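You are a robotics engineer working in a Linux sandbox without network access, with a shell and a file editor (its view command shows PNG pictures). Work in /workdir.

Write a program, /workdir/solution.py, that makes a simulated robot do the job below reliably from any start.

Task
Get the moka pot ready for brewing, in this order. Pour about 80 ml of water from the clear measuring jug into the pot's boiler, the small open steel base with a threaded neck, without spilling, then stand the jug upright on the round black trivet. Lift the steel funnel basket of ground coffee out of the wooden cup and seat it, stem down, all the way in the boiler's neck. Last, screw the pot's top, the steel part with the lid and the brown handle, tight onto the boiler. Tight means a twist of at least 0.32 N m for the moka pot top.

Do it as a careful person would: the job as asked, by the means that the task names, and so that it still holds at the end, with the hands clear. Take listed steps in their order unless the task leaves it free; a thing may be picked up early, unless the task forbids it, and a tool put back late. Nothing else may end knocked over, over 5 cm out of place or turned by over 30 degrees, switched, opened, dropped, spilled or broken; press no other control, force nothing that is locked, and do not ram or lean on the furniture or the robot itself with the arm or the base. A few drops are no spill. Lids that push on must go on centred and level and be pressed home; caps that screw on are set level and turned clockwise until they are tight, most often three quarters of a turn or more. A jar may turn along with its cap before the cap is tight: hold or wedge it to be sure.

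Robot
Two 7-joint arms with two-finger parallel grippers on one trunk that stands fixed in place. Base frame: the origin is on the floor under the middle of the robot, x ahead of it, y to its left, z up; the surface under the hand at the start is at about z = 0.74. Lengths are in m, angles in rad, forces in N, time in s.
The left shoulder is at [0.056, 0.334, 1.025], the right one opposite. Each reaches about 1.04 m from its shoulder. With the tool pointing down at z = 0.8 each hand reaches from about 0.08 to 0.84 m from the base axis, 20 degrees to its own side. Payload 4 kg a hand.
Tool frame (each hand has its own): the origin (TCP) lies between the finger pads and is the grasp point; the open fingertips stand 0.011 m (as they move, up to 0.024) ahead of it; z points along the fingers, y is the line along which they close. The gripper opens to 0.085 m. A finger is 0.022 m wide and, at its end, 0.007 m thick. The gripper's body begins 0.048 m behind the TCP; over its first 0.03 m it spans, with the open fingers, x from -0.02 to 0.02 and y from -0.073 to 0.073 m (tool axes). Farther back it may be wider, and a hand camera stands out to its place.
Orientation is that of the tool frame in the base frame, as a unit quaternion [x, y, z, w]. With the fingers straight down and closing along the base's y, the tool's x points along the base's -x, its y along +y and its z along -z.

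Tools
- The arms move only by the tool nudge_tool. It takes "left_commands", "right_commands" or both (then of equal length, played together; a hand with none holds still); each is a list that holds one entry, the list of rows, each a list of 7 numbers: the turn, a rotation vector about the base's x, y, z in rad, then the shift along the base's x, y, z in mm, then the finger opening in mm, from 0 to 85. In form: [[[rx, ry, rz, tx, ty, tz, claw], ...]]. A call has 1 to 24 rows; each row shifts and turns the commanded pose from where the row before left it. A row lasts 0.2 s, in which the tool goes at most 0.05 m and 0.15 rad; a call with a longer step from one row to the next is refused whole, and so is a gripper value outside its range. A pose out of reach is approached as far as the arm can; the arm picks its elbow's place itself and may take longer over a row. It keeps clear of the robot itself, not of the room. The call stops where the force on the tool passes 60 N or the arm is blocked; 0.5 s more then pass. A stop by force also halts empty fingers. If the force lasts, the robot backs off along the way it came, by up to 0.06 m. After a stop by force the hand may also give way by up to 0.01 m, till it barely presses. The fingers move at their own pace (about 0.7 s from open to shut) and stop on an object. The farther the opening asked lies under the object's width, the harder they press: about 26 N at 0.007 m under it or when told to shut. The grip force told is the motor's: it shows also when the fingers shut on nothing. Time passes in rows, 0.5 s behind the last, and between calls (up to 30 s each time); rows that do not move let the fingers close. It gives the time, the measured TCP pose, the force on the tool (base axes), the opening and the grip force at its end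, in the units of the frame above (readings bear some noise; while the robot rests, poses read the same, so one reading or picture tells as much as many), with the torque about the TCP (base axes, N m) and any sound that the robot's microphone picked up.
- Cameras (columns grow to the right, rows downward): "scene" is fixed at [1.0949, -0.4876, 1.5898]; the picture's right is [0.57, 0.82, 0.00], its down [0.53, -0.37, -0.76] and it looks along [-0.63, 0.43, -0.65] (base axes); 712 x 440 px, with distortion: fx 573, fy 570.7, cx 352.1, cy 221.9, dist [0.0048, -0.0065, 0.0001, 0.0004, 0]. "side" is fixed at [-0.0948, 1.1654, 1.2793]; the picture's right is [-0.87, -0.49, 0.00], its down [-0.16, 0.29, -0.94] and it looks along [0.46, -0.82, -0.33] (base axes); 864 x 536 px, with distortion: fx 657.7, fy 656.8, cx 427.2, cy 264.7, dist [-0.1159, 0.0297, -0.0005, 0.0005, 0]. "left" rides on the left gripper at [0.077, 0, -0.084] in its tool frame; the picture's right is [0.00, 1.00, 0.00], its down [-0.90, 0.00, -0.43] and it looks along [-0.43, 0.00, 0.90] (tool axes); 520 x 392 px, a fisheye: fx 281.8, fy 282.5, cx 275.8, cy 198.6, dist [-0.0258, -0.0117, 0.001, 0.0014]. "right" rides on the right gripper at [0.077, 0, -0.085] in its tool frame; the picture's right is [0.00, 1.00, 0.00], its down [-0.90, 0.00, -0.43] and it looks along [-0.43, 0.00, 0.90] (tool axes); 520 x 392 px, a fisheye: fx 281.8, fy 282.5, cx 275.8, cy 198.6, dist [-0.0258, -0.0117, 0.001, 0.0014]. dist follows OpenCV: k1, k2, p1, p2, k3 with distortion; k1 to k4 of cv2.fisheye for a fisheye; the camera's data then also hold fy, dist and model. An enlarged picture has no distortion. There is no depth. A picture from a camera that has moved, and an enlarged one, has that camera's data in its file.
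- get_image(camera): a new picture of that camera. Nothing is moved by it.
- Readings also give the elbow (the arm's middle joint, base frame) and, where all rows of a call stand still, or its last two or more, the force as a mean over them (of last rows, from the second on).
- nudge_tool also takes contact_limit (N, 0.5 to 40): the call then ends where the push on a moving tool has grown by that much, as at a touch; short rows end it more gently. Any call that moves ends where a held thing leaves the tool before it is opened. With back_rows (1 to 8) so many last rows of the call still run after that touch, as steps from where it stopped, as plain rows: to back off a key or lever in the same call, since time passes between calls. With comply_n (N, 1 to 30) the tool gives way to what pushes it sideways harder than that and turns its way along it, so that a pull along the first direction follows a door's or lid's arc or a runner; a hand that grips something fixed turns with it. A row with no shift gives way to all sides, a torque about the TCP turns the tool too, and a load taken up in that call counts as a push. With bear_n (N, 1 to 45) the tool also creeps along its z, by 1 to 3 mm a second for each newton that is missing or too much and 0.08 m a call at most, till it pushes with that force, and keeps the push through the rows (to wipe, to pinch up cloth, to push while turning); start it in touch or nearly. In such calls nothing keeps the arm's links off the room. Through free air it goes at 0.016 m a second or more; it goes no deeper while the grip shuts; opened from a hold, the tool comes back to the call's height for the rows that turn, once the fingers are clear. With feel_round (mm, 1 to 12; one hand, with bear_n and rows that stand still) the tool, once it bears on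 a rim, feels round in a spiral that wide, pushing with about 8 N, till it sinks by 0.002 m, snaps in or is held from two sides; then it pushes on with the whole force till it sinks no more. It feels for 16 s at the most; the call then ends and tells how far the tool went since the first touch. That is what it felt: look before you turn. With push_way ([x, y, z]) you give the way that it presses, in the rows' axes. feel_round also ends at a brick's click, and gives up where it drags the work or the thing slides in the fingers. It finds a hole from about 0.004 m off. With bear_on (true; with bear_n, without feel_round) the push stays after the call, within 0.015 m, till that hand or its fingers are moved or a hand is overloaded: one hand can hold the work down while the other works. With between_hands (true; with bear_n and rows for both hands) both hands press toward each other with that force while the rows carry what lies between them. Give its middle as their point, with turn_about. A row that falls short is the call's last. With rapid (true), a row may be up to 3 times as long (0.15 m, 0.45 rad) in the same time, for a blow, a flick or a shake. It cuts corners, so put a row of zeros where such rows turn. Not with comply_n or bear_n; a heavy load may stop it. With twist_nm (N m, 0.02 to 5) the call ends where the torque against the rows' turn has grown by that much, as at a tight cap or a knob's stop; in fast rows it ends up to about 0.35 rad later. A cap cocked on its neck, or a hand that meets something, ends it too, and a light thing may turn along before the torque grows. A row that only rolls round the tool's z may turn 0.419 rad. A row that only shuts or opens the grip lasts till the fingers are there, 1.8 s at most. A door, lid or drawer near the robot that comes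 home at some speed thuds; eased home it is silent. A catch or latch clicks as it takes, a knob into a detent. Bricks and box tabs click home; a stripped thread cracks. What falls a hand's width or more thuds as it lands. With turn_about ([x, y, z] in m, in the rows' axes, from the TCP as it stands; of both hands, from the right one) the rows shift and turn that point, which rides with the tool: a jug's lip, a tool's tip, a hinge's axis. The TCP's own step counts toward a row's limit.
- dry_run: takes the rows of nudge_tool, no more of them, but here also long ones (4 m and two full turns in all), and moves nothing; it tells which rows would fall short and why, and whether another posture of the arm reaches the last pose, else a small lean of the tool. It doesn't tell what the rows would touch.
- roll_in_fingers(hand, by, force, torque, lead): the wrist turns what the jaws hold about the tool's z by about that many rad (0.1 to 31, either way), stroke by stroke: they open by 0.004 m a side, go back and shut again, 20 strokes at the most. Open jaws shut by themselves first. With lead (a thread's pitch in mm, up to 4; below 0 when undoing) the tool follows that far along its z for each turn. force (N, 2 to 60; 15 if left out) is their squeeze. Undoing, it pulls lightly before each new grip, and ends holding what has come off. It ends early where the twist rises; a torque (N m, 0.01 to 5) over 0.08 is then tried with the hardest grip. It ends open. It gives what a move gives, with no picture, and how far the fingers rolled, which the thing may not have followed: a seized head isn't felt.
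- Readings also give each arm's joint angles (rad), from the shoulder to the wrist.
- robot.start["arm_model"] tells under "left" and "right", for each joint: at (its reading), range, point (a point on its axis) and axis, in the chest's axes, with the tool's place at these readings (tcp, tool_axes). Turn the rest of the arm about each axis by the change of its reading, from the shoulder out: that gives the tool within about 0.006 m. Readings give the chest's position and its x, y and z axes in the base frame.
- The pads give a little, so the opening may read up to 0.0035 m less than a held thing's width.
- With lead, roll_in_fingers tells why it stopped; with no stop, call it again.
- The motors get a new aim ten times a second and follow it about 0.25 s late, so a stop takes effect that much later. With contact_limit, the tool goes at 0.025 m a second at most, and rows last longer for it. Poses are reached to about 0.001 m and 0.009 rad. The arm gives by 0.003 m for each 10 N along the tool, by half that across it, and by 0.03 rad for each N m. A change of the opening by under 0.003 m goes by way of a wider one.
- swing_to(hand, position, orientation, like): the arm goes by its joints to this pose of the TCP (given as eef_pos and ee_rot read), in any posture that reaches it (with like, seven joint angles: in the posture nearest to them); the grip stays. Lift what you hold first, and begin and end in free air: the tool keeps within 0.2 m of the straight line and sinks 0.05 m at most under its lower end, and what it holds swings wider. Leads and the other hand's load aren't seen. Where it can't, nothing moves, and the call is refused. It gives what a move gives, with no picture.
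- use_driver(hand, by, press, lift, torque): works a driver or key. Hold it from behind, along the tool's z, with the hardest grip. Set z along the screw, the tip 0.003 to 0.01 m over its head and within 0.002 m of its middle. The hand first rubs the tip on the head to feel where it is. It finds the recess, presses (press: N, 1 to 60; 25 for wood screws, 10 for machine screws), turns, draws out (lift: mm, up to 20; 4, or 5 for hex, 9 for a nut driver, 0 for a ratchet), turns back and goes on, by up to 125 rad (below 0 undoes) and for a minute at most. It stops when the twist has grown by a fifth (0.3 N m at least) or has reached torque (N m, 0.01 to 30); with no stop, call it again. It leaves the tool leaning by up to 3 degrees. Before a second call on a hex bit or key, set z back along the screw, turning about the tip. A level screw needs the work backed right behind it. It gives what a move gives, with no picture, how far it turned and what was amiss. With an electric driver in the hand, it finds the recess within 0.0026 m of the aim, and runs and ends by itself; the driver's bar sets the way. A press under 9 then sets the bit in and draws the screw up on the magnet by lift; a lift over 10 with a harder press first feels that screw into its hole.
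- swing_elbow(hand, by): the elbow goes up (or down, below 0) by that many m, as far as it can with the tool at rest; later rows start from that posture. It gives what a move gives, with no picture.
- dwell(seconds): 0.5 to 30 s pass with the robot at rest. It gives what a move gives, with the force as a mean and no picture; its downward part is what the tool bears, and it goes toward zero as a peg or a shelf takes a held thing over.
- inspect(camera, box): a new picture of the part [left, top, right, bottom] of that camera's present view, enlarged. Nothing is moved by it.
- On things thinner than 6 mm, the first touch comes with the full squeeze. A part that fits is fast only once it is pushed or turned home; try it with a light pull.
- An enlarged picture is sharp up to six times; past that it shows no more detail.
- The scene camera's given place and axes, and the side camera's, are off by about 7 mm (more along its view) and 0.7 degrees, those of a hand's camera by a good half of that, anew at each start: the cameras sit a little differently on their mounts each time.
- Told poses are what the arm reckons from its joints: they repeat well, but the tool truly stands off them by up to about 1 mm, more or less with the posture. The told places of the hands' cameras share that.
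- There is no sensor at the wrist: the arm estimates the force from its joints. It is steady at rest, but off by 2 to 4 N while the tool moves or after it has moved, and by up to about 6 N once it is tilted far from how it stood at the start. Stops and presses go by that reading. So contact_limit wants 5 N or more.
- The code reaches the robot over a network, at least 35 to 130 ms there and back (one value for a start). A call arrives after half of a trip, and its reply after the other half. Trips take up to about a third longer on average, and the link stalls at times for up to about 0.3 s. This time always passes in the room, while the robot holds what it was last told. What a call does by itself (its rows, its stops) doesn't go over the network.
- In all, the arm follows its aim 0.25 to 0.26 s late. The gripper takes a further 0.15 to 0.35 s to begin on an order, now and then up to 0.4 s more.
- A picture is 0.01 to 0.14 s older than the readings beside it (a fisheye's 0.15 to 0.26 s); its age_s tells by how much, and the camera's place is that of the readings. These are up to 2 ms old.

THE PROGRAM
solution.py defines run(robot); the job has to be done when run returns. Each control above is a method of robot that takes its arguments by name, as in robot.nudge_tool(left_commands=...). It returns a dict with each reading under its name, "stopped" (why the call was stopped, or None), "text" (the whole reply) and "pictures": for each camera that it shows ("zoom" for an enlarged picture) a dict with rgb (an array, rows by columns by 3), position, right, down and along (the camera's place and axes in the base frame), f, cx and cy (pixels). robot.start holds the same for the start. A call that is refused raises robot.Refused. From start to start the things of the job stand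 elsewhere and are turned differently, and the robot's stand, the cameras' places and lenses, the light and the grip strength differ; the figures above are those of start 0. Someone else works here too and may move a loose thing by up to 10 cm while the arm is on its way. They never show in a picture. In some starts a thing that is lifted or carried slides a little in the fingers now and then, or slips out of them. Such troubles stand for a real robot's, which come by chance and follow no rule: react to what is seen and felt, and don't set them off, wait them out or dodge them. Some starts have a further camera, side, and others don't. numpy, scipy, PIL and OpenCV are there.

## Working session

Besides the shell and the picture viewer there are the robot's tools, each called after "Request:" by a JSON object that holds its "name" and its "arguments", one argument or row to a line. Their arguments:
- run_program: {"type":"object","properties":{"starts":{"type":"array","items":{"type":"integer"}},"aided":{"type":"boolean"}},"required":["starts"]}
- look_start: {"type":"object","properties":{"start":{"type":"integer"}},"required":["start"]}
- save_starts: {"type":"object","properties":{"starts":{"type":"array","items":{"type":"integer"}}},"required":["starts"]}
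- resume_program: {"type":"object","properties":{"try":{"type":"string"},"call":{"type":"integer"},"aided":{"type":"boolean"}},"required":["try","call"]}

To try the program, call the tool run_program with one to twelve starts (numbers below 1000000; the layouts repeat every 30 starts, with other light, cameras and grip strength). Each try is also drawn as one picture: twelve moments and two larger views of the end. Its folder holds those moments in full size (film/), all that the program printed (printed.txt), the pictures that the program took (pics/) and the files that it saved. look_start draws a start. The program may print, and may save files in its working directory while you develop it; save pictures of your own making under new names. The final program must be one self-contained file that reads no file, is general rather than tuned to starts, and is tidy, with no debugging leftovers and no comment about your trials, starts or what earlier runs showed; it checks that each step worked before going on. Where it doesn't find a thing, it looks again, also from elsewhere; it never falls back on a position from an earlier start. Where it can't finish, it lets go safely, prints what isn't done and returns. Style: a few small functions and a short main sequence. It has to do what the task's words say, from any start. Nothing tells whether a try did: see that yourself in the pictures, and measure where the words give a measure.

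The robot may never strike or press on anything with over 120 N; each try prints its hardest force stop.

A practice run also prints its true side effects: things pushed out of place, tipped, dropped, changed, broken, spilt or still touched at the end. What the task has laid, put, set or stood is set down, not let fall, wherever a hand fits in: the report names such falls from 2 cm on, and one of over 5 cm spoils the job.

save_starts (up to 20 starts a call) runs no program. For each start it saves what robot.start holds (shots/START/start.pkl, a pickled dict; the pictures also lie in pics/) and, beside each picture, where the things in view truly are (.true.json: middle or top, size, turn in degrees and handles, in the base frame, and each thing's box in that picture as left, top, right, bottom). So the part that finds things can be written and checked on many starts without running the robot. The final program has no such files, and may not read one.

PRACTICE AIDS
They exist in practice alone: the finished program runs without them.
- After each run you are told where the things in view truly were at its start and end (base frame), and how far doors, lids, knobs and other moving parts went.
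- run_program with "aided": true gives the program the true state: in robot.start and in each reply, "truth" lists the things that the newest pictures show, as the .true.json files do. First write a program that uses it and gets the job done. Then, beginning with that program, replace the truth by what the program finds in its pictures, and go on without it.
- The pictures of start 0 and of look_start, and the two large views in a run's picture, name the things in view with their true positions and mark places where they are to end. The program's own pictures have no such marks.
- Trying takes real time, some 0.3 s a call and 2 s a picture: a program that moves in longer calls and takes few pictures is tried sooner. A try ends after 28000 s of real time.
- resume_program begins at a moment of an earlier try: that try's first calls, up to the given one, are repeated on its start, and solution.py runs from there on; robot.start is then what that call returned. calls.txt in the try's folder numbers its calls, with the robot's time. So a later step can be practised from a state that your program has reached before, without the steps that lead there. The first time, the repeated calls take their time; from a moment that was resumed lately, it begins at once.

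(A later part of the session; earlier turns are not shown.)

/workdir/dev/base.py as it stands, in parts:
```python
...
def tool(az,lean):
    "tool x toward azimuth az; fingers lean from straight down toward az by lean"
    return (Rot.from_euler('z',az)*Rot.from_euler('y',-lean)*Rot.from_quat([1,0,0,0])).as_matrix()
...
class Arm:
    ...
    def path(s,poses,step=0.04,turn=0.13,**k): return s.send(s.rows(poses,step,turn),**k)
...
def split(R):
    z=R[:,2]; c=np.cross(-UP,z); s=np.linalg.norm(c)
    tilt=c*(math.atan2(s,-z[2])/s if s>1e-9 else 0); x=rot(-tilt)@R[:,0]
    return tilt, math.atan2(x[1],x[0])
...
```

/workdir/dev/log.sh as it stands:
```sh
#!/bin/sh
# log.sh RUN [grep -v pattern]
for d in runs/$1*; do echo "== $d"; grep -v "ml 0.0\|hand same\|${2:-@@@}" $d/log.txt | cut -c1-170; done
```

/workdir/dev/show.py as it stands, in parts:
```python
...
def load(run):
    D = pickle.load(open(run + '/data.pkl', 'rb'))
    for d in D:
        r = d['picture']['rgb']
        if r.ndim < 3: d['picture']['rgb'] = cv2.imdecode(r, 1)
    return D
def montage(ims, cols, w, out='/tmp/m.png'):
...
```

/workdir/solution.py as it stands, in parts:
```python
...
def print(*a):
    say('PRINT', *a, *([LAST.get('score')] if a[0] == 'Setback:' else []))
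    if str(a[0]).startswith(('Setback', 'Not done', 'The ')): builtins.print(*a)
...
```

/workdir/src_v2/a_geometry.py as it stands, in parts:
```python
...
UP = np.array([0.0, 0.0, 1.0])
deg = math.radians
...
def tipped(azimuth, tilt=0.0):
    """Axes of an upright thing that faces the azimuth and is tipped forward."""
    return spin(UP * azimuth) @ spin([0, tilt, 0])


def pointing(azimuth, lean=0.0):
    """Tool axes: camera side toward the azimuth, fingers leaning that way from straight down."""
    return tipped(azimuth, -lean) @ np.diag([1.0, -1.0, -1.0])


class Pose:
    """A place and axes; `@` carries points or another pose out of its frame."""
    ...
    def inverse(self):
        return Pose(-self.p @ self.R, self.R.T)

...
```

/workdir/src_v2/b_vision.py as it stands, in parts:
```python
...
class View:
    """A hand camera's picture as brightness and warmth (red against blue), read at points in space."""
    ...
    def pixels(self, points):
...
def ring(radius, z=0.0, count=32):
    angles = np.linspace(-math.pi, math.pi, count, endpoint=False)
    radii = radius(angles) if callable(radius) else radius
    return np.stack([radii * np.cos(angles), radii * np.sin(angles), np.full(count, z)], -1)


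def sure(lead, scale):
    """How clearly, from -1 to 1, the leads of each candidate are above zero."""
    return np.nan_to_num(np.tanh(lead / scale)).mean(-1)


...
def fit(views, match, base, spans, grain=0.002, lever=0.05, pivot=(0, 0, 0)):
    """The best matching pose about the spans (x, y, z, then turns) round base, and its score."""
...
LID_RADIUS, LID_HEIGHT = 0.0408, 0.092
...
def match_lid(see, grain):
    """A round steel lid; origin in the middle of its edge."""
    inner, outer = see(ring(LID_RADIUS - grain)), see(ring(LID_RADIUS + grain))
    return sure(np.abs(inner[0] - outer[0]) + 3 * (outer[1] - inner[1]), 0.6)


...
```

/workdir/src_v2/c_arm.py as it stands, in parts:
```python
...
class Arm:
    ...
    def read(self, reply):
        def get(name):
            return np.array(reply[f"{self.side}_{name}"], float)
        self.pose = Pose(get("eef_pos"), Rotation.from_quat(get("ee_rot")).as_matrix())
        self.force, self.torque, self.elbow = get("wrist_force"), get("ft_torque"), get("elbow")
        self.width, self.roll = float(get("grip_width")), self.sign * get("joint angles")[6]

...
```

```bash
cd /workdir; dev/log.sh 024_start0 | cut -c1-150 | grep -v "twist" | head -130; ls runs/024_start0
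```

```text
== runs/024_start0
[2] fly r [ 0.29  -0.28   1.193] strain 0.71 [ 0.4 -0.4  0.   1.8  0.2  1.5 -0.4] [ 0.4 -0.4 -0.   1.8  0.1  1.5 -0.4] t 10.4
[4] confirm r boiler False [0.31] err [-191. -438.   -0.]  [ 0.264 -0.2  ]
[5] confirm r boiler False [0.21] err [ 145. -714.   -0.]  [ 0.6   -0.476]
[6] confirm r boiler False [0.32] err [-187. -386.   -0.]  [ 0.268 -0.148]
[7] confirm r jug True [0.69, 0.75, 0.84] err [2.  3.1 4.6] 13 [ 0.492 -0.349]
[8] confirm r top True [0.75, 0.86] err [ 2.8  5.2 -0. ] 97 [ 0.633 -0.145]
[9] fly l [0.29  0.26  1.193] strain 0.72 [-0.6 -0.4  0.   1.8 -0.2  1.5  0.5] [-0.5 -0.4  0.   1.8 -0.2  1.5  0.5] t 22.0
[11] confirm l boiler True [0.73] err [ 1.  -5.6 -0. ] 0 [0.456 0.232]
[12] confirm l trivet True [0.83] err [ 1.4 -8.   0. ] 0 [0.508 0.43 ]
[13] fly l [0.599 0.16  1.188] strain 0.55 [-0.4  0.2  0.   1.3 -0.2  1.1  0.5] [-0.4  0.2 -0.   1.3 -0.2  1.1  0.5] t 25.6
[15] confirm l funnel True [0.47, 0.86] err [ 2.4 -6.  -1.6] -1 [0.849 0.101]
[16] fly l [0.36 0.6  1.18] strain 0.77 [ 1.   0.1  0.   1.4  0.4  1.6 -1.3] [ 0.9  0.1 -0.1  1.4  0.4  1.6 -1.4] t 32.6
[17] fly r [ 0.36 -0.6   1.18] strain 0.77 [-1.   0.1  0.   1.4 -0.4  1.6  1.3] [-0.9  0.1  0.1  1.4 -0.4  1.6  1.4] t 38.5
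[19] fly l [0.396 0.246 0.973] strain 0.61 [-0.3  0.3  0.   1.8 -0.1  1.2 -1.6] [-0.2  0.3  0.1  1.8 -0.1  1.2 -1.6] t 43.5
[22] fly l [0.347 0.2   1.102] strain 0.53 [-0.6 -0.2  0.   2.  -0.2  1.1 -0.7] [-0.6 -0.3  0.   2.  -0.2  1.1 -0.7] t 48.1
[25] fly l [0.451 0.351 0.939] strain 0.39 [ 0.3  0.2  0.   2.   0.4  0.8 -0.7] [ 0.3  0.2 -0.   2.   0.4  0.8 -0.7] t 52.4
[28] fly l [0.321 0.403 1.046] strain 0.56 [ 0.6 -0.2  0.   2.1  0.3  1.1  0.2] [ 0.5 -0.2 -0.   2.1  0.3  1.2  0.2] t 57.0
[31] fly l [0.54  0.242 0.962] strain 0.55 [-0.1  0.5  0.   1.5  0.1  1.1  1.6] [-0.1  0.5 -0.   1.5  0.1  1.1  1.6] t 63.1
[34] fly l [0.405 0.208 0.997] strain 0.44 [-0.6  0.1  0.   2.  -0.4  0.9  1.3] [-0.6  0.1  0.   2.  -0.4  0.9  1.3] t 66.4
[35] mount [-2.7  2.6 -8.1] [-0.08 -0.27 -0.22] 0.8
[36] confirm l boiler True [0.77, 0.83, 0.86] err [ 0.1 -1.1 -0. ] 0 [0.455 0.237]
[38] fly l [0.36 0.6  1.18] strain 0.77 [ 1.   0.1  0.   1.4  0.4  1.6 -1.3] [ 1.   0.1 -0.1  1.4  0.4  1.6 -1.4] t 76.1
[38] ==== step True clock 76.1 wall 98
[40] fly r [0.358 0.151 0.928] strain 0.67 [ 1.1  0.5  0.   1.6  0.2  0.8 -2. ] [ 1.1  0.5  0.   1.6  0.2  0.8 -2. ] t 87.8
[43] fly r [0.394 0.114 1.092] strain 0.59 [ 1.   0.2  0.   1.5  0.1  0.8 -1.2] [ 1.   0.2 -0.   1.6  0.1  0.8 -1.2] t 92.3
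[46] fly r [0.402 0.199 0.971] strain 0.47 [ 0.8  0.6  0.   1.4 -0.6  0.8  0.5] [ 0.7  0.6 -0.1  1.5 -0.6  0.8  0.5] t 99.0
[49] fly r [0.313 0.09  1.057] strain 0.5 [ 0.8  0.2  0.   1.7 -0.4  0.9  1.4] [ 0.8  0.2 -0.1  1.7 -0.4  0.9  1.4] t 103.6
[51] fly r [0.488 0.247 0.98 ] strain 0.78 [ 0.8  0.9  0.   0.8 -0.4  1.2  2.1] [ 0.8  0.8  0.   0.9 -0.4  1.2  2.1] t 106.7
[53] fly r [0.46  0.142 0.981] strain 0.44 [ 0.6  0.6  0.   1.4 -0.6  0.9  1.3] [ 0.6  0.6 -0.   1.4 -0.6  0.9  1.3] t 110.0
[54] mount [-1.   0.5  3.9] [-0.03  0.33  0.42] 0.4
[55] confirm r boiler True [0.83, 0.81, 0.75] err [ 0.1 -0.8 -0. ] 0 [0.455 0.237]
[57] fly r [ 0.36 -0.6   1.18] strain 0.77 [-1.   0.1  0.   1.4 -0.4  1.6  1.3] [-1.   0.1  0.1  1.4 -0.4  1.6  1.4] t 117.1
[57] ==== step True clock 117.1 wall 144
[58] fly r [ 0.461 -0.357  1.05 ] strain 0.4 [-0.2 -0.   0.   2.  -0.2  0.8  0.6] [-0.5 -0.  -0.3  2.  -0.3  0.8  0.6] t 120.3
[59] confirm r jug True [0.77, 0.95, 0.99] err [ 0.1  1.1 -1.8] 14 [ 0.49  -0.351]
[60]   > ['every row is in reach']
[61] fly r [ 0.404 -0.373  0.923] strain 0.58 [-0.   0.4  0.   1.8  0.1  1.2  0.2] [-0.3  0.4 -0.3  1.8  0.2  1.2  0.1] t 124.0
[69] fly r [ 0.473 -0.451  0.978] strain 0.8 [-0.8  0.7  0.   1.5 -0.7  1.6  2.4] [-0.8  0.7 -0.   1.5 -0.7  1.6  2.4] t 143.4
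[70] confirm r jug True [0.64, 0.78, 0.87] err [ 0.4 -1.2  1.6] 79 [ 0.492 -0.354]
[75] jug in hand NEW 0 0.7 sag 4.0 [-1.5  0.8  1.6] tilt 33.6 true 34 lip err [1.4 0.7 1.5] used [1.4 0.7 1.5]
[77] fly l [0.422 0.427 0.996] strain 0.84 [ 0.9  0.7  0.   1.7  0.8  1.7 -2.6] [ 0.9  0.7  0.   1.7  0.8  1.7 -2.6] t 159.0
[78]   > ['every row is in reach']
[80] fly r [0.454 0.015 0.96 ] strain 0.71 [ 0.3  0.5  0.   1.9 -1.2  0.9  2.2] [ 0.   0.5 -0.3  1.9 -1.   0.8  2.1] t 166.6
[82] confirm l boiler True [0.69] err [-0.6  0.9 -0. ] 0 [0.454 0.239]
[98] jug in hand NEW 1 0.47 sag 4.3 [-1.8 -1.6  1. ] tilt 52.9 true 53 lip err [-0.6  1.  -0.5] used [-0.6  1.  -0.5]
[110] jug in hand NEW 1 0.51 sag 4.3 [-1.7  1.3  1. ] tilt 57.2 true 58 lip err [1.6 1.6 1.3] used [1.6 1.6 1.3]
[120]   ml 25.4 0.68 t 192.1
[122]   ml 37.2 0.62 t 193.4
[124]   ml 43.6 0.61 t 194.6
[126]   ml 49.0 0.64 t 195.8
[128]   ml 51.8 0.63 t 197.1
[133]   ml 66.3 0.62 t 200.7
[135]   ml 70.8 0.57 t 201.9
[137]   ml 78.1 0.61 t 203.2
[139]   ml 81.7 0.71 t 207.2
[139] PRINT The boiler holds about 82 ml of water.
[139] ==== step True clock 207.2 wall 564
[141] fly l [0.36 0.6  1.18] strain 0.77 [ 1.   0.1  0.   1.4  0.4  1.6 -1.3] [ 1.   0.1 -0.1  1.4  0.4  1.6 -1.4] t 212.3
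[142] confirm l trivet True [0.84] err [ 0.6 -0.1  0. ] 0 [0.508 0.438]
[143]   > ['every row is in reach']
[145] fly r [0.436 0.338 1.044] strain 0.67 [ 1.1  0.6  0.   1.3  0.4  0.3 -0.4] [ 1.4  0.6  0.4  1.4 -0.4  0.3  0.2] t 219.2
[147] confirm l trivet True [0.85] err [ 1.1 -0.7  0. ] 0 [0.508 0.437]
[148]   > ['every row is in reach']
[149] fly r [0.493 0.42  0.954] strain 0.68 [ 1.1  1.   0.   1.   0.3  0.4 -0.4] [ 1.3  1.   0.4  1.  -0.5  0.3  0.1] t 223.2
[156] confirm r jug True [0.45, 0.73, 0.84] err [-0.4 -0.9  1. ] 54 [0.506 0.436]
[156] ==== step True clock 237.9 wall 620
[159] fly r [0.809 0.084 0.93 ] strain 0.57 [ 0.5  0.9  0.   1.2 -1.7 -0.1  1.7] [ 0.6  0.9  0.2  1.2 -2.4 -0.   2.3] t 247.1
[160] confirm r funnel True [0.53, 0.84] err [-2.  -2.1  3.5] -1 [0.845 0.105]
[162] confirm r jar True [0.85] err [-2.6 -6.4  0. ] 0 [0.828 0.202]
[163] PRINT Setback: the right hand does not get where it should (the way is out of reach)
[170] fly r [0.81  0.079 0.935] strain 0.55 [ 0.4  0.9  0.   1.2  1.7 -0.2 -1.6] [ 0.3  0.9 -0.3  1.2  2.3 -0.  -2. ] t 269.4
[171] confirm r funnel True [0.54, 0.85] err [-2.1 -0.2  3.4] 0 [0.845 0.107]
[173] confirm r jar True [0.7] err [-2.1 -7.4  0. ] 0 [0.829 0.201]
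[174]   > ['every row is in reach']
[175] fly r [0.837 0.1   0.863] strain 0.61 [ 0.5  1.1  0.   1.1  1.3 -0.2 -1.3] [ 0.3  1.1 -0.4  1.1  2.3  0.  -1.9] t 272.8
[179] funnel in hand 0.78 [-5.7  0.2 17.3] [ 0.935 -0.027 -0.354] tilt 11.5 true 12 err [-1.7 -0.4 -1.1]
[180]   > ['every row is in reach']
[183] fly r [0.43  0.097 0.889] strain 0.57 [ 0.4  0.8  0.   2.2  1.1 -1.1 -0.2] [-0.4  1.4 -1.3  2.1  3.   0.3 -1.6] t 289.0
[184] confirm r boiler True [0.56] err [-0.2 -2.1 -0. ] 0 [0.455 0.236]
[185] funnel in hand 0.84 [-5.5  0.4 17.1] [ 0.934 -0.036 -0.355] tilt 0.5 true 1 err [ 0.3 -0.9 -0.5]
[188] funnel in hand 0.85 [-5.8 -0.2 17.5] [ 0.934 -0.036 -0.355] tilt 0.3 true 1 err [-0.7 -0.8 -1. ]
[189]   ! STOPPED right nudge_tool stopped in row 22 (right hand): the force on the tool changed by as much as was asked; the commanded pose now 
[189] PRINT flange above neck stopped in row 22 (right hand): the force on the tool changed by as much as was asked; the commanded pose now lies on th
[193] confirm r funnel True [0.84, 0.86] err [-5.6 -4.9  3. ] 0 [0.455 0.235]
[193] PRINT seated [ 0.0006 -0.0008  0.002 ] [0.0375 0.0125 0.9992]
[193] ==== step True clock 304.2 wall 741
[196] fly r [ 0.633 -0.145  0.952] strain 0.45 [ 0.3  0.6  0.   1.4 -0.   0.9  1.4] [ 0.3  0.6 -0.   1.4  0.   0.9  1.4] t 316.3
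[197] confirm r top True [0.87, 0.59] err [-0.9  0.1 -0. ] 94 [ 0.629 -0.15 ]
[198]   > ['every row is in reach']
[199] fly r [ 0.629 -0.15   0.867] strain 0.57 [ 0.3  0.8  0.   1.1 -0.   1.2  1.3] [ 0.3  0.8  0.   1.2 -0.   1.1  1.4] t 319.2
[202] MOVED moka pot lid [0.63, -0.15, 0.836] None [0.63, -0.15, 0.851] None None
[204]   > ['every row is in reach']
[205] MOVED moka pot lid [0.63, -0.15, 0.851] None [0.46, 0.0, 0.935] None None
[206] MOVED moka pot lid [0.46, 0.0, 0.935] None [0.46, 0.0, 0.86] None None
[206] fly r [0.46  0.    0.847] strain 0.45 [0.7 0.7 0.  1.5 0.  0.9 0. ] [ 0.8  0.7  0.2  1.5 -0.2  0.9  0.1] t 332.8
[207] MOVED moka pot lid [0.46, 0.0, 0.86] None [0.459, 0.0, 0.836] None None
[207]   ! STOPPED right nudge_tool stopped in row 12 (right hand): the force on the tool changed by as much as was asked; the commanded pose now 
[212] fly r [ 0.36 -0.6   1.18] strain 0.77 [-1.   0.1  0.   1.4 -0.4  1.6  1.3] [-1.   0.1  0.1  1.4 -0.4  1.6  1.4] t 347.7
[214] fly l [ 0.46  -0.     0.952] strain 0.45 [-0.7  0.4  0.   1.7  0.   0.8  1.4] [-0.7  0.4  0.   1.7 -0.   0.8  1.4] t 357.6
[215] confirm l top False [0.58, 0.68] err [ 1.6  0.9 -0. ]  [ 0.46 -0.  ]
[217] confirm l top False [0.59, 0.68] err [ 1.6  0.9 -0. ]  [ 0.46 -0.  ]
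[218] confirm l top False [0.37, 0.59] err [-118.4   36.9   -0. ]  [0.34  0.036]
[221] confirm l top True [0.85, 0.69] err [-0.1 -0.6 -0. ] 39 [ 0.458 -0.002]
[223]   > ['every row is in reach']
[224] fly l [ 0.458 -0.002  0.867] strain 0.48 [-0.7  0.7  0.   1.5 -0.   1.   1.4] [-0.7  0.7  0.   1.5 -0.   1.   1.4] t 367.1
[227] MOVED moka pot lid [0.458, -0.001, 0.836] None [0.458, -0.001, 0.852] None None
[229]   > ['every row is in reach']
[230] MOVED moka pot lid [0.458, -0.001, 0.851] None [0.549, 0.189, 0.949] None None
[231] MOVED moka pot lid [0.549, 0.189, 0.949] None [0.55, 0.189, 0.929] None None
[231] fly l [0.55  0.187 0.916] strain 0.74 [-0.3  0.6  0.   1.5 -0.   1.1  2.2] [-0.5  0.6 -0.3  1.5  0.2  1.1  2.1] t 380.4
[232] confirm l boiler True [0.9] err [ 0.4 -0.   1. ] 0 [0.455 0.237]
[234]   > ['every row is in reach']
[235] MOVED moka pot lid [0.55, 0.189, 0.929] None [0.456, 0.238, 0.916] None None
[235] fly l [0.456 0.236 0.902] strain 0.85 [-0.2  0.4  0.   1.8  0.   0.9  2.6] [-0.6  0.4 -0.5  1.9  0.2  0.9  2.4] t 384.4
[237] MOVED moka pot lid [0.456, 0.238, 0.916] None [0.456, 0.236, 0.898] None None
[237]   ! STOPPED left nudge_tool stopped in row 13 (left hand): the force on the tool changed by as much as was asked; the commanded pose now l
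[237] PRINT touch [ 0.0005 -0.001   0.0899]
[238] MOVED moka pot lid [0.456, 0.236, 0.898] None [0.455, 0.237, 0.89] None None
[239] PRINT seat [-0.0006  0.0001  0.0816]
[239] ==== step True clock 389.1 wall 844
[259] fly l [0.459 0.235 1.003] strain 0.95 [-0.2  0.3  0.   1.6 -0.   1.2  2.9] [-0.2  0.3 -0.   1.7  0.   1.2  2.9] t 433.7
[260] confirm l top True [0.9, 0.8] err [-0.3 -0.1 -0. ] 147 [0.458 0.235]
[261]   > ['every row is in reach']
[262] fly l [0.458 0.235 0.918] strain 0.92 [-0.2  0.4  0.   1.8 -0.   0.9  2.8] [-0.2  0.4 -0.   1.8  0.   0.9  2.8] t 436.3
[270] ==== step True clock 450.6 wall 984
[272] fly l [0.36 0.6  1.18] strain 0.77 [ 1.   0.1  0.   1.4  0.4  1.6 -1.3] [ 1.   0.1  0.   1.4  0.4  1.6 -1.3] t 461.2
[272] ==== step True clock 461.2 wall 994
[273] fly r [ 0.36 -0.6   1.18] strain 0.77 [-1.   0.1  0.   1.4 -0.4  1.6  1.3] [-1.   0.1  0.1  1.4 -0.4  1.6  1.4] t 462.2
[273] ==== step True clock 462.2 wall 996
calls.txt
data.pkl
film
film.png
log.txt
pics
printed.txt
solution.py
```

```bash
cd /workdir; cat runs/034_start70/solution.py | sed -n '/^def say/,$p'; python - <<'EOF'
import sys; sys.path.insert(0,'dev')
from show import *
for r in ['034_start70','034_start95','034_start6']:
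    D=load('runs/'+r)
    print(r,len(D),[ (d['n'],d['tag']) for d in D][:30], D[0].keys())
EOF
```

```text
def say(*a): builtins.print(f"[{LAST.get('n')}]", *a, file=LOG, flush=True)
def print(*a):
    say('PRINT', *a, *([LAST.get('score')] if a[0] == 'Setback:' else []))
    if str(a[0]).startswith(('Setback', 'Not done', 'The ')): builtins.print(*a)
def mm(v): return np.round(np.asarray(v) * 1000, 1)
def true_jug():
    t = LAST['measuring jug']; c = np.array(t['centre']); az = deg(t['yaw'] + 180)
    return Pose.putting([-0.0145, 0, 0.0725], c, tipped(az, deg(t['tilt'])))
def true_place(name):
    try:
        if name == 'jug': return true_jug().p
        if name == 'boiler': return at_height(LAST['moka boiler neck']['top'], 0.803)
        if name == 'trivet': return at_height(LAST['trivet']['centre'], 0.754)
        if name == 'top': t = LAST['moka pot top']; return np.array(t['centre']) + 0.019 * heading(deg(t['yaw'])) + UP * 0.045
        if name == 'funnel': return np.array(LAST['coffee funnel basket']['centre']) + [0.005, 0.003, 0.027]
        if name == 'jar': return at_height(LAST['jar lid']['centre'], 0.871)
    except KeyError: return np.full(3, np.nan)
TRUE_NAMES = {'jug': ('measuring jug',), 'funnel': ('coffee funnel basket',), 'top': ('moka pot top',)}
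_call = Arm.call
def _logged(self, tool, **a):
    t0 = time.time()
    o = _call(self, tool, **a); LAST['n'] = LAST.get('n', 0) + 1
    LAST['clock'] = o.get('clock', LAST.get('clock'))
    spent = LAST.setdefault('spent', {}); spent[tool] = np.add(spent.get(tool, 0), [1, time.time() - t0])
    b = LAST['bench']
    if self.side + '_joint angles' in o: LAST['joints' + self.side] = np.array(o[self.side + '_joint angles'])
    for arm in (b.left, b.right):
        for n in TRUE_NAMES.get(arm.holding, ()): LAST.setdefault('touched', set()).add(n)
    for t in o.get('truth', []):
        if 'centre' in t or t['name'] == 'moka boiler neck':
            old = LAST.get(t['name'])
            if old and t['name'] != 'moka pot lid' and 'centre' in t and norm(np.subtract(old['centre'], t['centre'])) > 0.006 and t['name'] not in LAST.get('touched', ()): say('MOVED', t['name'], old['centre'], old.get('yaw'), t['centre'], t.get('yaw'), t.get('tilt'))
            LAST[t['name']] = t; LAST.get('touched', set()).discard(t['name'])
    if o.get('stopped'): say('  ! STOPPED', self.side, tool, o['stopped'][:110])
    extra = [l for l in o['text'].split('\n') if not l.startswith(('left', 'right', 'chest', 'clock', 'stops so', 'stopped'))]
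    if extra and extra != ['every row is in reach'] and tool not in ('inspect', 'get_image', 'swing_elbow'): say('  >', str(extra)[:200])
    if tool in ('inspect', 'get_image'):
        st = [f.name for f in traceback.extract_stack()[:-2] if f.name not in ('_w', '_logged', '<listcomp>')][-3:]
        pic = dict(list(o['pictures'].values())[0]); pic['rgb'] = cv2.imencode('.png', pic['rgb'])[1]
        DATA.append(dict(n=LAST['n'], tag=st, side=self.side, tool=(self.pose.p, self.pose.R), mount=(self.mount.p, self.mount.R), held=(self.held.p.copy(), self.held.R), picture=pic, truth={k: v for k, v in LAST.items() if isinstance(v, dict) and 'name' in v}))
    return o
Arm.call = _logged
def spy(owner, name, after, before=None):
    f = owner[name] if isinstance(owner, dict) else getattr(owner, name)
    def _w(*a, **k):
        if before: before(*a)
        r = f(*a, **k)
        try: after(r, *a)
        except Exception as e: say('spy failed', name, repr(e))
        return r
    owner.__setitem__(name, _w) if isinstance(owner, dict) else setattr(owner, name, _w)
G = globals()
spy(G, 'fit', lambda r, *a: (LAST.__setitem__('score', (LAST.get('score', [])[-2:] + [round(float(r[1]), 2)])), LAST.__setitem__('fit', r[0])))
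spy(Bench, '__init__', lambda r, b, *a: LAST.__setitem__('bench', b))
spy(Bench, 'confirm', lambda r, b, arm, name, place: say('confirm', arm.side[0], name, r, LAST.pop('score', None), 'err', mm((b.places[name].p if r else place) - true_place(name)), round(math.degrees(bearing(b.places[name].R[:, 0]))) if r else '', np.round((b.places[name].p if r else place)[:2], 3)))
spy(Bench, 'make_sure', lambda r, b, arm, name, *a: say('sure', name, LAST.pop('score')[-1], mm(LAST['fit'].p - b.places[name].p)))
spy(G, 'true_mount', lambda r, *a: say('mount', mm(r[0].p), Rotation.from_matrix(r[0].R).as_rotvec(degrees=True).round(2), mm(r[1])))
def _keep(arm, *a): LAST['held'] = (arm.held.p.copy(), arm.held.R.copy())
def _same(arm): return 'same' if np.allclose(arm.held.p, LAST['held'][0]) else 'NEW'
def _jug(r, arm, *a):
    j = LAST['fit']; r = (arm.pose.inverse() @ j).inverse(); d = r @ FROM_BEHIND.inverse()
    say('jug in hand', _same(arm), len(a), LAST.pop('score', [0])[-1], 'sag', round(-Rotation.from_matrix(d.R).as_rotvec(degrees=True)[1], 1), mm(r.p - FROM_BEHIND.p), 'tilt', round(math.degrees(math.acos(j.R[2, 2])), 1), *(('true', LAST['measuring jug']['tilt'], 'lip err', mm(j @ LIP - true_jug() @ LIP), 'used', mm(arm.load() @ LIP - true_jug() @ LIP)) if 'measuring jug' in LAST else ()))
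spy(G, 'see_held_jug', _jug, _keep)
spy(G, 'millilitres', lambda r, *a: say('  ml', round(r, 1), LAST.pop('score', [0])[-1], 't', LAST['clock']))
def _funnel(r, arm):
    f = arm.load(); r = arm.held; t = LAST.get('coffee funnel basket')
    say('funnel in hand', LAST.pop('score', [0])[-1], mm(r.p), r.R[:, 2].round(3), 'tilt', round(math.degrees(math.acos(f.R[2, 2])), 1), *(('true', t['tilt'], 'err', mm(f @ [0, 0, -0.029] - t['centre'])) if t else ()))
spy(G, 'see_held_funnel', _funnel)
def _top(r, arm):
    t = LAST.get('moka pot top')
    say('top in hand', _same(arm), LAST.pop('score', [0])[-1], mm(arm.pose.inverse() @ LAST['fit'].p), 'w', arm.width, *(('true tilt', t['tilt'], 'err', mm(arm.load().p - true_place('top'))) if t else ()))
spy(G, 'see_held_top', _top, _keep)
spy(Arm, 'fly', lambda r, arm, goal, *a: say('fly', arm.side[0], goal.p.round(3), 'strain', round(arm.strain(goal), 2), arm.posture(goal).round(1), (LAST['joints' + arm.side] * np.resize([arm.sign, 1], 7)).round(1), 't', LAST['clock']))
spy(Arm, 'swing', lambda r, arm, *a: r or say('SWING REFUSED'))
spy(G, 'attempt', lambda r, *a: say('==== step', r, 'clock', LAST.get('clock'), 'wall', round(time.time() - T0)))
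_run = run
def run(robot):
    try: _run(robot)
    except Exception:
        say(traceback.format_exc()); builtins.print('CRASH', traceback.format_exc()[-300:])
    finally:
        say('spent', LAST.get('spent'), 'cpu', time.process_time())
        pickle.dump(DATA, open('data.pkl', 'wb'))
def shots(bench):
    arm = bench.right
    arm.opening = 85.0
    def top(): return Pose(true_place('top'), tipped(deg(LAST['moka pot top']['yaw'] + 180)))
    for az, skew in ((0, 0), (180, 20)):
        t = top(); R = t.R @ pointing(deg(az + skew))
        arm.fly(Pose(t.p + UP * 0.05, R), floor=0.98)
        for tilt, depth in ((0, 18), (4, 15), (-4, 15), (8, 12), (-22, 2), (22, 2)):
            t = top()
            g = Pose.putting([0, 0, -depth / 1000], t.p, R @ spin([0, deg(tilt), 0]))
            arm.move(g, step=0.01); arm.grip(0)
            arm.look(t.p, 0.06); DATA[-1]['top'] = (top().p, top().R)
            arm.grip(85)
        arm.move(arm.pose + UP * 0.05)
    t = top(); R = t.R @ pointing(0)
    arm.fly(Pose(t.p + UP * 0.04, R), floor=0.98); arm.move(Pose(t.p - UP * 0.018, R), step=0.01); arm.shut_on('top', t)
    lean = Pose.putting([0.031, 0, -0.092], t @ [0.031, 0, -0.089], t.R @ tipped(0, deg(24)))
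    arm.move(arm.placing(lean), step=0.005, turn=0.05)
    arm.let_go(85, arm.pose + -0.06 * arm.pose.R[:, 2])
    say('leaning', LAST['moka pot top'], LAST['moka pot lid'])
    for az in (0, 90, 180, -90):
        for h, l in ((0.12, 0), (0.22, 15)):
            arm.fly(Pose(lean.p + UP * h, spin([0, deg(-l), 0]) @ pointing(deg(az))), floor=0.98)
            arm.look(lean.p, 0.085); DATA[-1]['lean'] = (lean.p, lean.R)
    say('leaning', LAST['moka pot top'], LAST['moka pot lid'])
STEPS[:] = [STEPS[1], ('shots', shots)]
034_start70 35 [(2, ['run', 'attempt', 'survey']), (3, ['survey', 'scan', 'confirm']), (4, ['survey', 'scan', 'confirm']), (5, ['survey', 'scan', 'confirm']), (8, ['run', 'attempt', 'survey']), (9, ['survey', 'scan', 'confirm']), (11, ['run', 'attempt', 'survey']), (12, ['survey', 'scan', 'confirm']), (17, ['attempt', '<lambda>', 'true_up_camera']), (20, ['attempt', '<lambda>', 'true_up_camera']), (22, ['attempt', '<lambda>', 'true_up_camera']), (24, ['attempt', '<lambda>', 'true_up_camera']), (27, ['attempt', '<lambda>', 'true_up_camera']), (30, ['attempt', '<lambda>', 'true_up_camera']), (31, ['true_up_camera', 'refind', 'confirm']), (38, ['run', 'attempt', 'shots']), (42, ['run', 'attempt', 'shots']), (46, ['run', 'attempt', 'shots']), (50, ['run', 'attempt', 'shots']), (54, ['run', 'attempt', 'shots']), (58, ['run', 'attempt', 'shots']), (66, ['run', 'attempt', 'shots']), (70, ['run', 'attempt', 'shots']), (74, ['run', 'attempt', 'shots']), (78, ['run', 'attempt', 'shots']), (82, ['run', 'attempt', 'shots']), (86, ['run', 'attempt', 'shots']), (100, ['run', 'attempt', 'shots']), (103, ['run', 'attempt', 'shots']), (106, ['run', 'attempt', 'shots'])] dict_keys(['n', 'tag', 'side', 'tool', 'mount', 'held', 'picture', 'truth'])
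034_start95 35 [(3, ['run', 'attempt', 'survey']), (4, ['survey', 'scan', 'confirm']), (5, ['survey', 'scan', 'confirm']), (6, ['survey', 'scan', 'confirm']), (9, ['run', 'attempt', 'survey']), (10, ['survey', 'scan', 'confirm']), (12, ['run', 'attempt', 'survey']), (13, ['survey', 'scan', 'confirm']), (18, ['attempt', '<lambda>', 'true_up_camera']), (21, ['attempt', '<lambda>', 'true_up_camera']), (24, ['attempt', '<lambda>', 'true_up_camera']), (27, ['attempt', '<lambda>', 'true_up_camera']), (29, ['attempt', '<lambda>', 'true_up_camera']), (31, ['attempt', '<lambda>', 'true_up_camera']), (32, ['true_up_camera', 'refind', 'confirm']), (39, ['run', 'attempt', 'shots']), (43, ['run', 'attempt', 'shots']), (47, ['run', 'attempt', 'shots']), (51, ['run', 'attempt', 'shots']), (55, ['run', 'attempt', 'shots']), (59, ['run', 'attempt', 'shots']), (67, ['run', 'attempt', 'shots']), (71, ['run', 'attempt', 'shots']), (75, ['run', 'attempt', 'shots']), (79, ['run', 'attempt', 'shots']), (83, ['run', 'attempt', 'shots']), (87, ['run', 'attempt', 'shots']), (101, ['run', 'attempt', 'shots']), (104, ['run', 'attempt', 'shots']), (107, ['run', 'attempt', 'shots'])] dict_keys(['n', 'tag', 'side', 'tool', 'mount', 'held', 'picture', 'truth'])
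034_start6 35 [(2, ['run', 'attempt', 'survey']), (3, ['survey', 'scan', 'confirm']), (4, ['survey', 'scan', 'confirm']), (5, ['survey', 'scan', 'confirm']), (8, ['run', 'attempt', 'survey']), (9, ['survey', 'scan', 'confirm']), (11, ['run', 'attempt', 'survey']), (12, ['survey', 'scan', 'confirm']), (17, ['attempt', '<lambda>', 'true_up_camera']), (20, ['attempt', '<lambda>', 'true_up_camera']), (23, ['attempt', '<lambda>', 'true_up_camera']), (26, ['attempt', '<lambda>', 'true_up_camera']), (29, ['attempt', '<lambda>', 'true_up_camera']), (32, ['attempt', '<lambda>', 'true_up_camera']), (33, ['true_up_camera', 'refind', 'confirm']), (40, ['run', 'attempt', 'shots']), (44, ['run', 'attempt', 'shots']), (48, ['run', 'attempt', 'shots']), (52, ['run', 'attempt', 'shots']), (56, ['run', 'attempt', 'shots']), (60, ['run', 'attempt', 'shots']), (68, ['run', 'attempt', 'shots']), (72, ['run', 'attempt', 'shots']), (76, ['run', 'attempt', 'shots']), (80, ['run', 'attempt', 'shots']), (84, ['run', 'attempt', 'shots']), (88, ['run', 'attempt', 'shots']), (102, ['run', 'attempt', 'shots']), (105, ['run', 'attempt', 'shots']), (108, ['run', 'attempt', 'shots'])] dict_keys(['n', 'tag', 'side', 'tool', 'mount', 'held', 'picture', 'truth'])
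```

```bash
cd /workdir; cat > dev/h1.py <<'EOF'
import sys,time; sys.path.insert(0,'dev')
exec(''.join(open(f'src/{f}.py').read() for f in 'a_geometry b_vision c_arm d_find'.split()))
from show import load, montage
np.set_printoptions(precision=1,suppress=True,linewidth=200)
def view_of(d): return View(d['picture'],Pose(*d['tool']),Pose(*d['mount']))
def draw(v,sets):
    im=np.ascontiguousarray(v.picture['rgb']).copy()
    for pts,c in sets:
        for u,w in zip(*v.pixels(pts)): cv2.circle(im,(int(u),int(w)),2,c,-1)
    return im
if __name__=='__main__':
    ims=[]
    for r in ['034_start70']:
        for d in load('runs/'+r):
            if 'top' in d:
                v=view_of(d); t=Pose(*d['top'])
                ims.append((draw(v,[(t@ring(LID_RADIUS),(255,0,0)),(t@ring(0.0092,0.0225,12),(0,255,0))]),str(d['n'])))
    print(ims[0][0].shape); montage([ims[k] for k in (0,3,4,5,6,9)],3,480)
EOF
python dev/h1.py
```

```text
(520, 520, 3)
```

View /tmp/m.png

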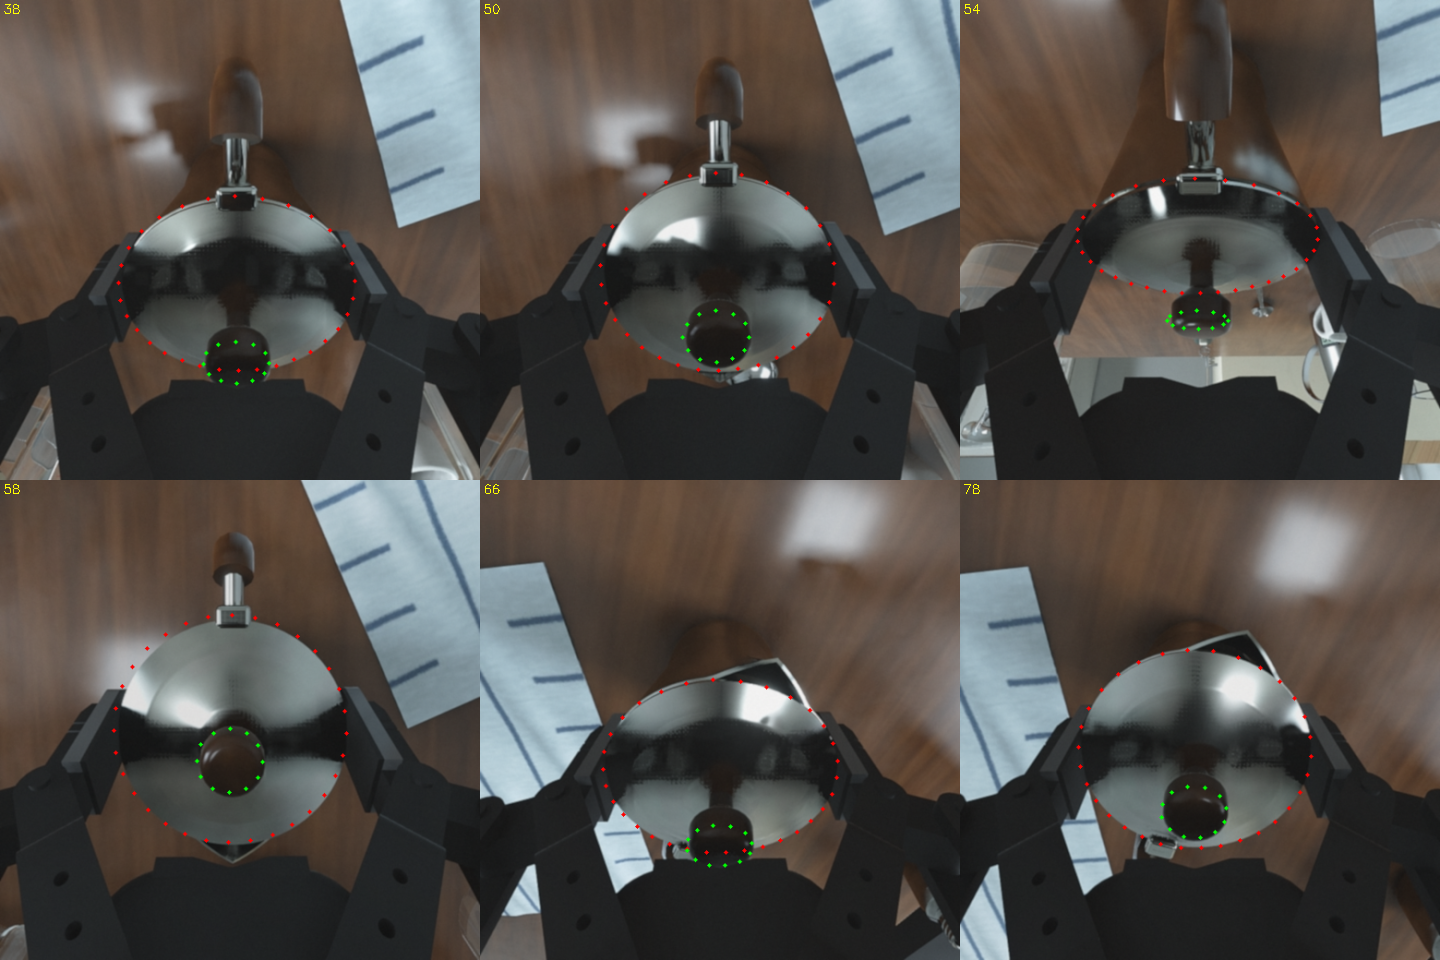

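```bash
cd /workdir; cat > dev/h2.py <<'EOF'
from h1 import *
def m2(see, grain):
    inner, outer = (see(ring(0.0092 + side * grain, 0, 16) @ tipped(0, deg(56)).T + 0.0225 * UP) for side in (-1, 1))
    return (3 * match_lid(see, grain) + sure(outer[0] - inner[0], 0.4)) / 4
for name,m in (('held',match_held_top),('lid',match_lid),('m2',m2)):
  print(name); t0=time.time()
  for r in ['034_start70','034_start95','034_start6']:
    line=''
    for d in load('runs/'+r):
        if 'top' in d:
            v=view_of(d); t=v.tool.inverse()@Pose(*d['top'])
            lid=v.tool@Pose([0,0,-0.010],pointing(0))
            s,sc=fit([v],m,lid,[0.006,0.002,0.012,0,0.45,0],0.002,0.04)
            s=v.tool.inverse()@s
            tl=lambda p: math.degrees(math.atan2(p.R[0,2],-p.R[2,2]))
            e=(s.p-t.p)*1000
            line+=f'{tl(s)-tl(t):4.1f}/{e[0]:.0f},{e[2]:.0f}/{sc:.2f} '
    print(line)
  print(time.time()-t0)
EOF
python dev/h2.py
```

```text
held
 1.3/-0,1/0.54  4.0/-2,2/0.61  4.7/-3,4/0.49  2.8/-2,2/0.67  1.1/-3,3/0.44  1.0/-2,1/0.63  2.1/1,1/0.56  2.5/-0,2/0.62  5.4/-1,4/0.49  2.2/-1,2/0.73 48.8/-4,-3/0.40  0.7/-1,1/0.69 
 1.6/-0,1/0.53  3.5/-1,3/0.65  0.9/-0,1/0.54  2.3/-1,2/0.67  1.1/1,0/0.46  0.7/-2,1/0.65  2.6/0,1/0.56  4.0/-2,2/0.62  3.9/-2,3/0.43  2.5/-1,2/0.75 35.4/1,-12/0.38  0.5/-0,1/0.69 
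 0.8/-0,0/0.57  3.5/-2,2/0.62  4.7/-4,5/0.50  2.1/-3,2/0.69  1.7/-1,1/0.47  0.7/-2,1/0.64  2.8/-1,2/0.54  3.5/-2,2/0.64  5.2/-3,4/0.48  2.6/-2,2/0.73  1.4/-0,1/0.44  0.8/-1,1/0.74 
3.417720079421997
lid
 0.9/0,0/0.59  2.0/-1,1/0.64  1.8/-0,1/0.58  1.2/-1,1/0.70 19.5/1,-23/0.45  0.4/-2,1/0.68  2.1/1,1/0.56  1.1/0,1/0.66  0.9/0,1/0.52  1.0/-0,1/0.72 28.4/-1,-16/0.38  2.0/-1,2/0.73 
 0.9/-0,1/0.64  1.7/-0,1/0.66  0.9/-0,1/0.60  0.7/-1,1/0.71 21.8/0,-19/0.44 -0.4/-2,0/0.72  1.7/1,1/0.59  1.1/-1,0/0.69 -0.0/-1,1/0.57  0.7/-0,1/0.77 24.4/1,-18/0.43  0.3/-1,1/0.77 
 1.3/-1,1/0.61  1.7/-2,1/0.67  1.1/-1,1/0.59  1.2/-2,1/0.73 17.3/6,-28/0.47  0.3/-3,1/0.67  0.8/-2,1/0.56  2.1/-1,1/0.64  0.9/0,0/0.53  0.7/-1,1/0.75  1.4/-0,1/0.46  0.1/-1,1/0.79 
3.0161983966827393
m2
 1.3/-0,1/0.55  3.1/-2,2/0.61  1.5/-0,0/0.51  2.4/-2,2/0.67  0.9/-3,3/0.43  1.0/-2,1/0.64  2.1/1,1/0.56  2.5/-0,2/0.62  5.2/-1,4/0.47  2.2/-1,2/0.72 48.8/-4,-3/0.40  0.7/-1,1/0.70 
 0.5/0,0/0.56  3.5/-1,3/0.63  0.9/-0,1/0.55  2.3/-1,2/0.67  1.1/1,0/0.46  0.7/-2,1/0.67  2.6/0,1/0.57  3.8/-2,2/0.60  3.9/-2,3/0.43  2.5/-1,2/0.74 35.2/1,-13/0.37  0.5/-0,1/0.71 
 0.8/-0,0/0.58  3.5/-2,2/0.62  4.7/-4,5/0.49  2.1/-2,2/0.69  1.5/-1,1/0.47  0.7/-2,1/0.64  2.5/-1,1/0.54  2.5/-1,2/0.62  5.4/-3,4/0.45  2.5/-2,2/0.72  1.4/-0,1/0.45  0.8/-1,1/0.75 
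3.6120479106903076
```

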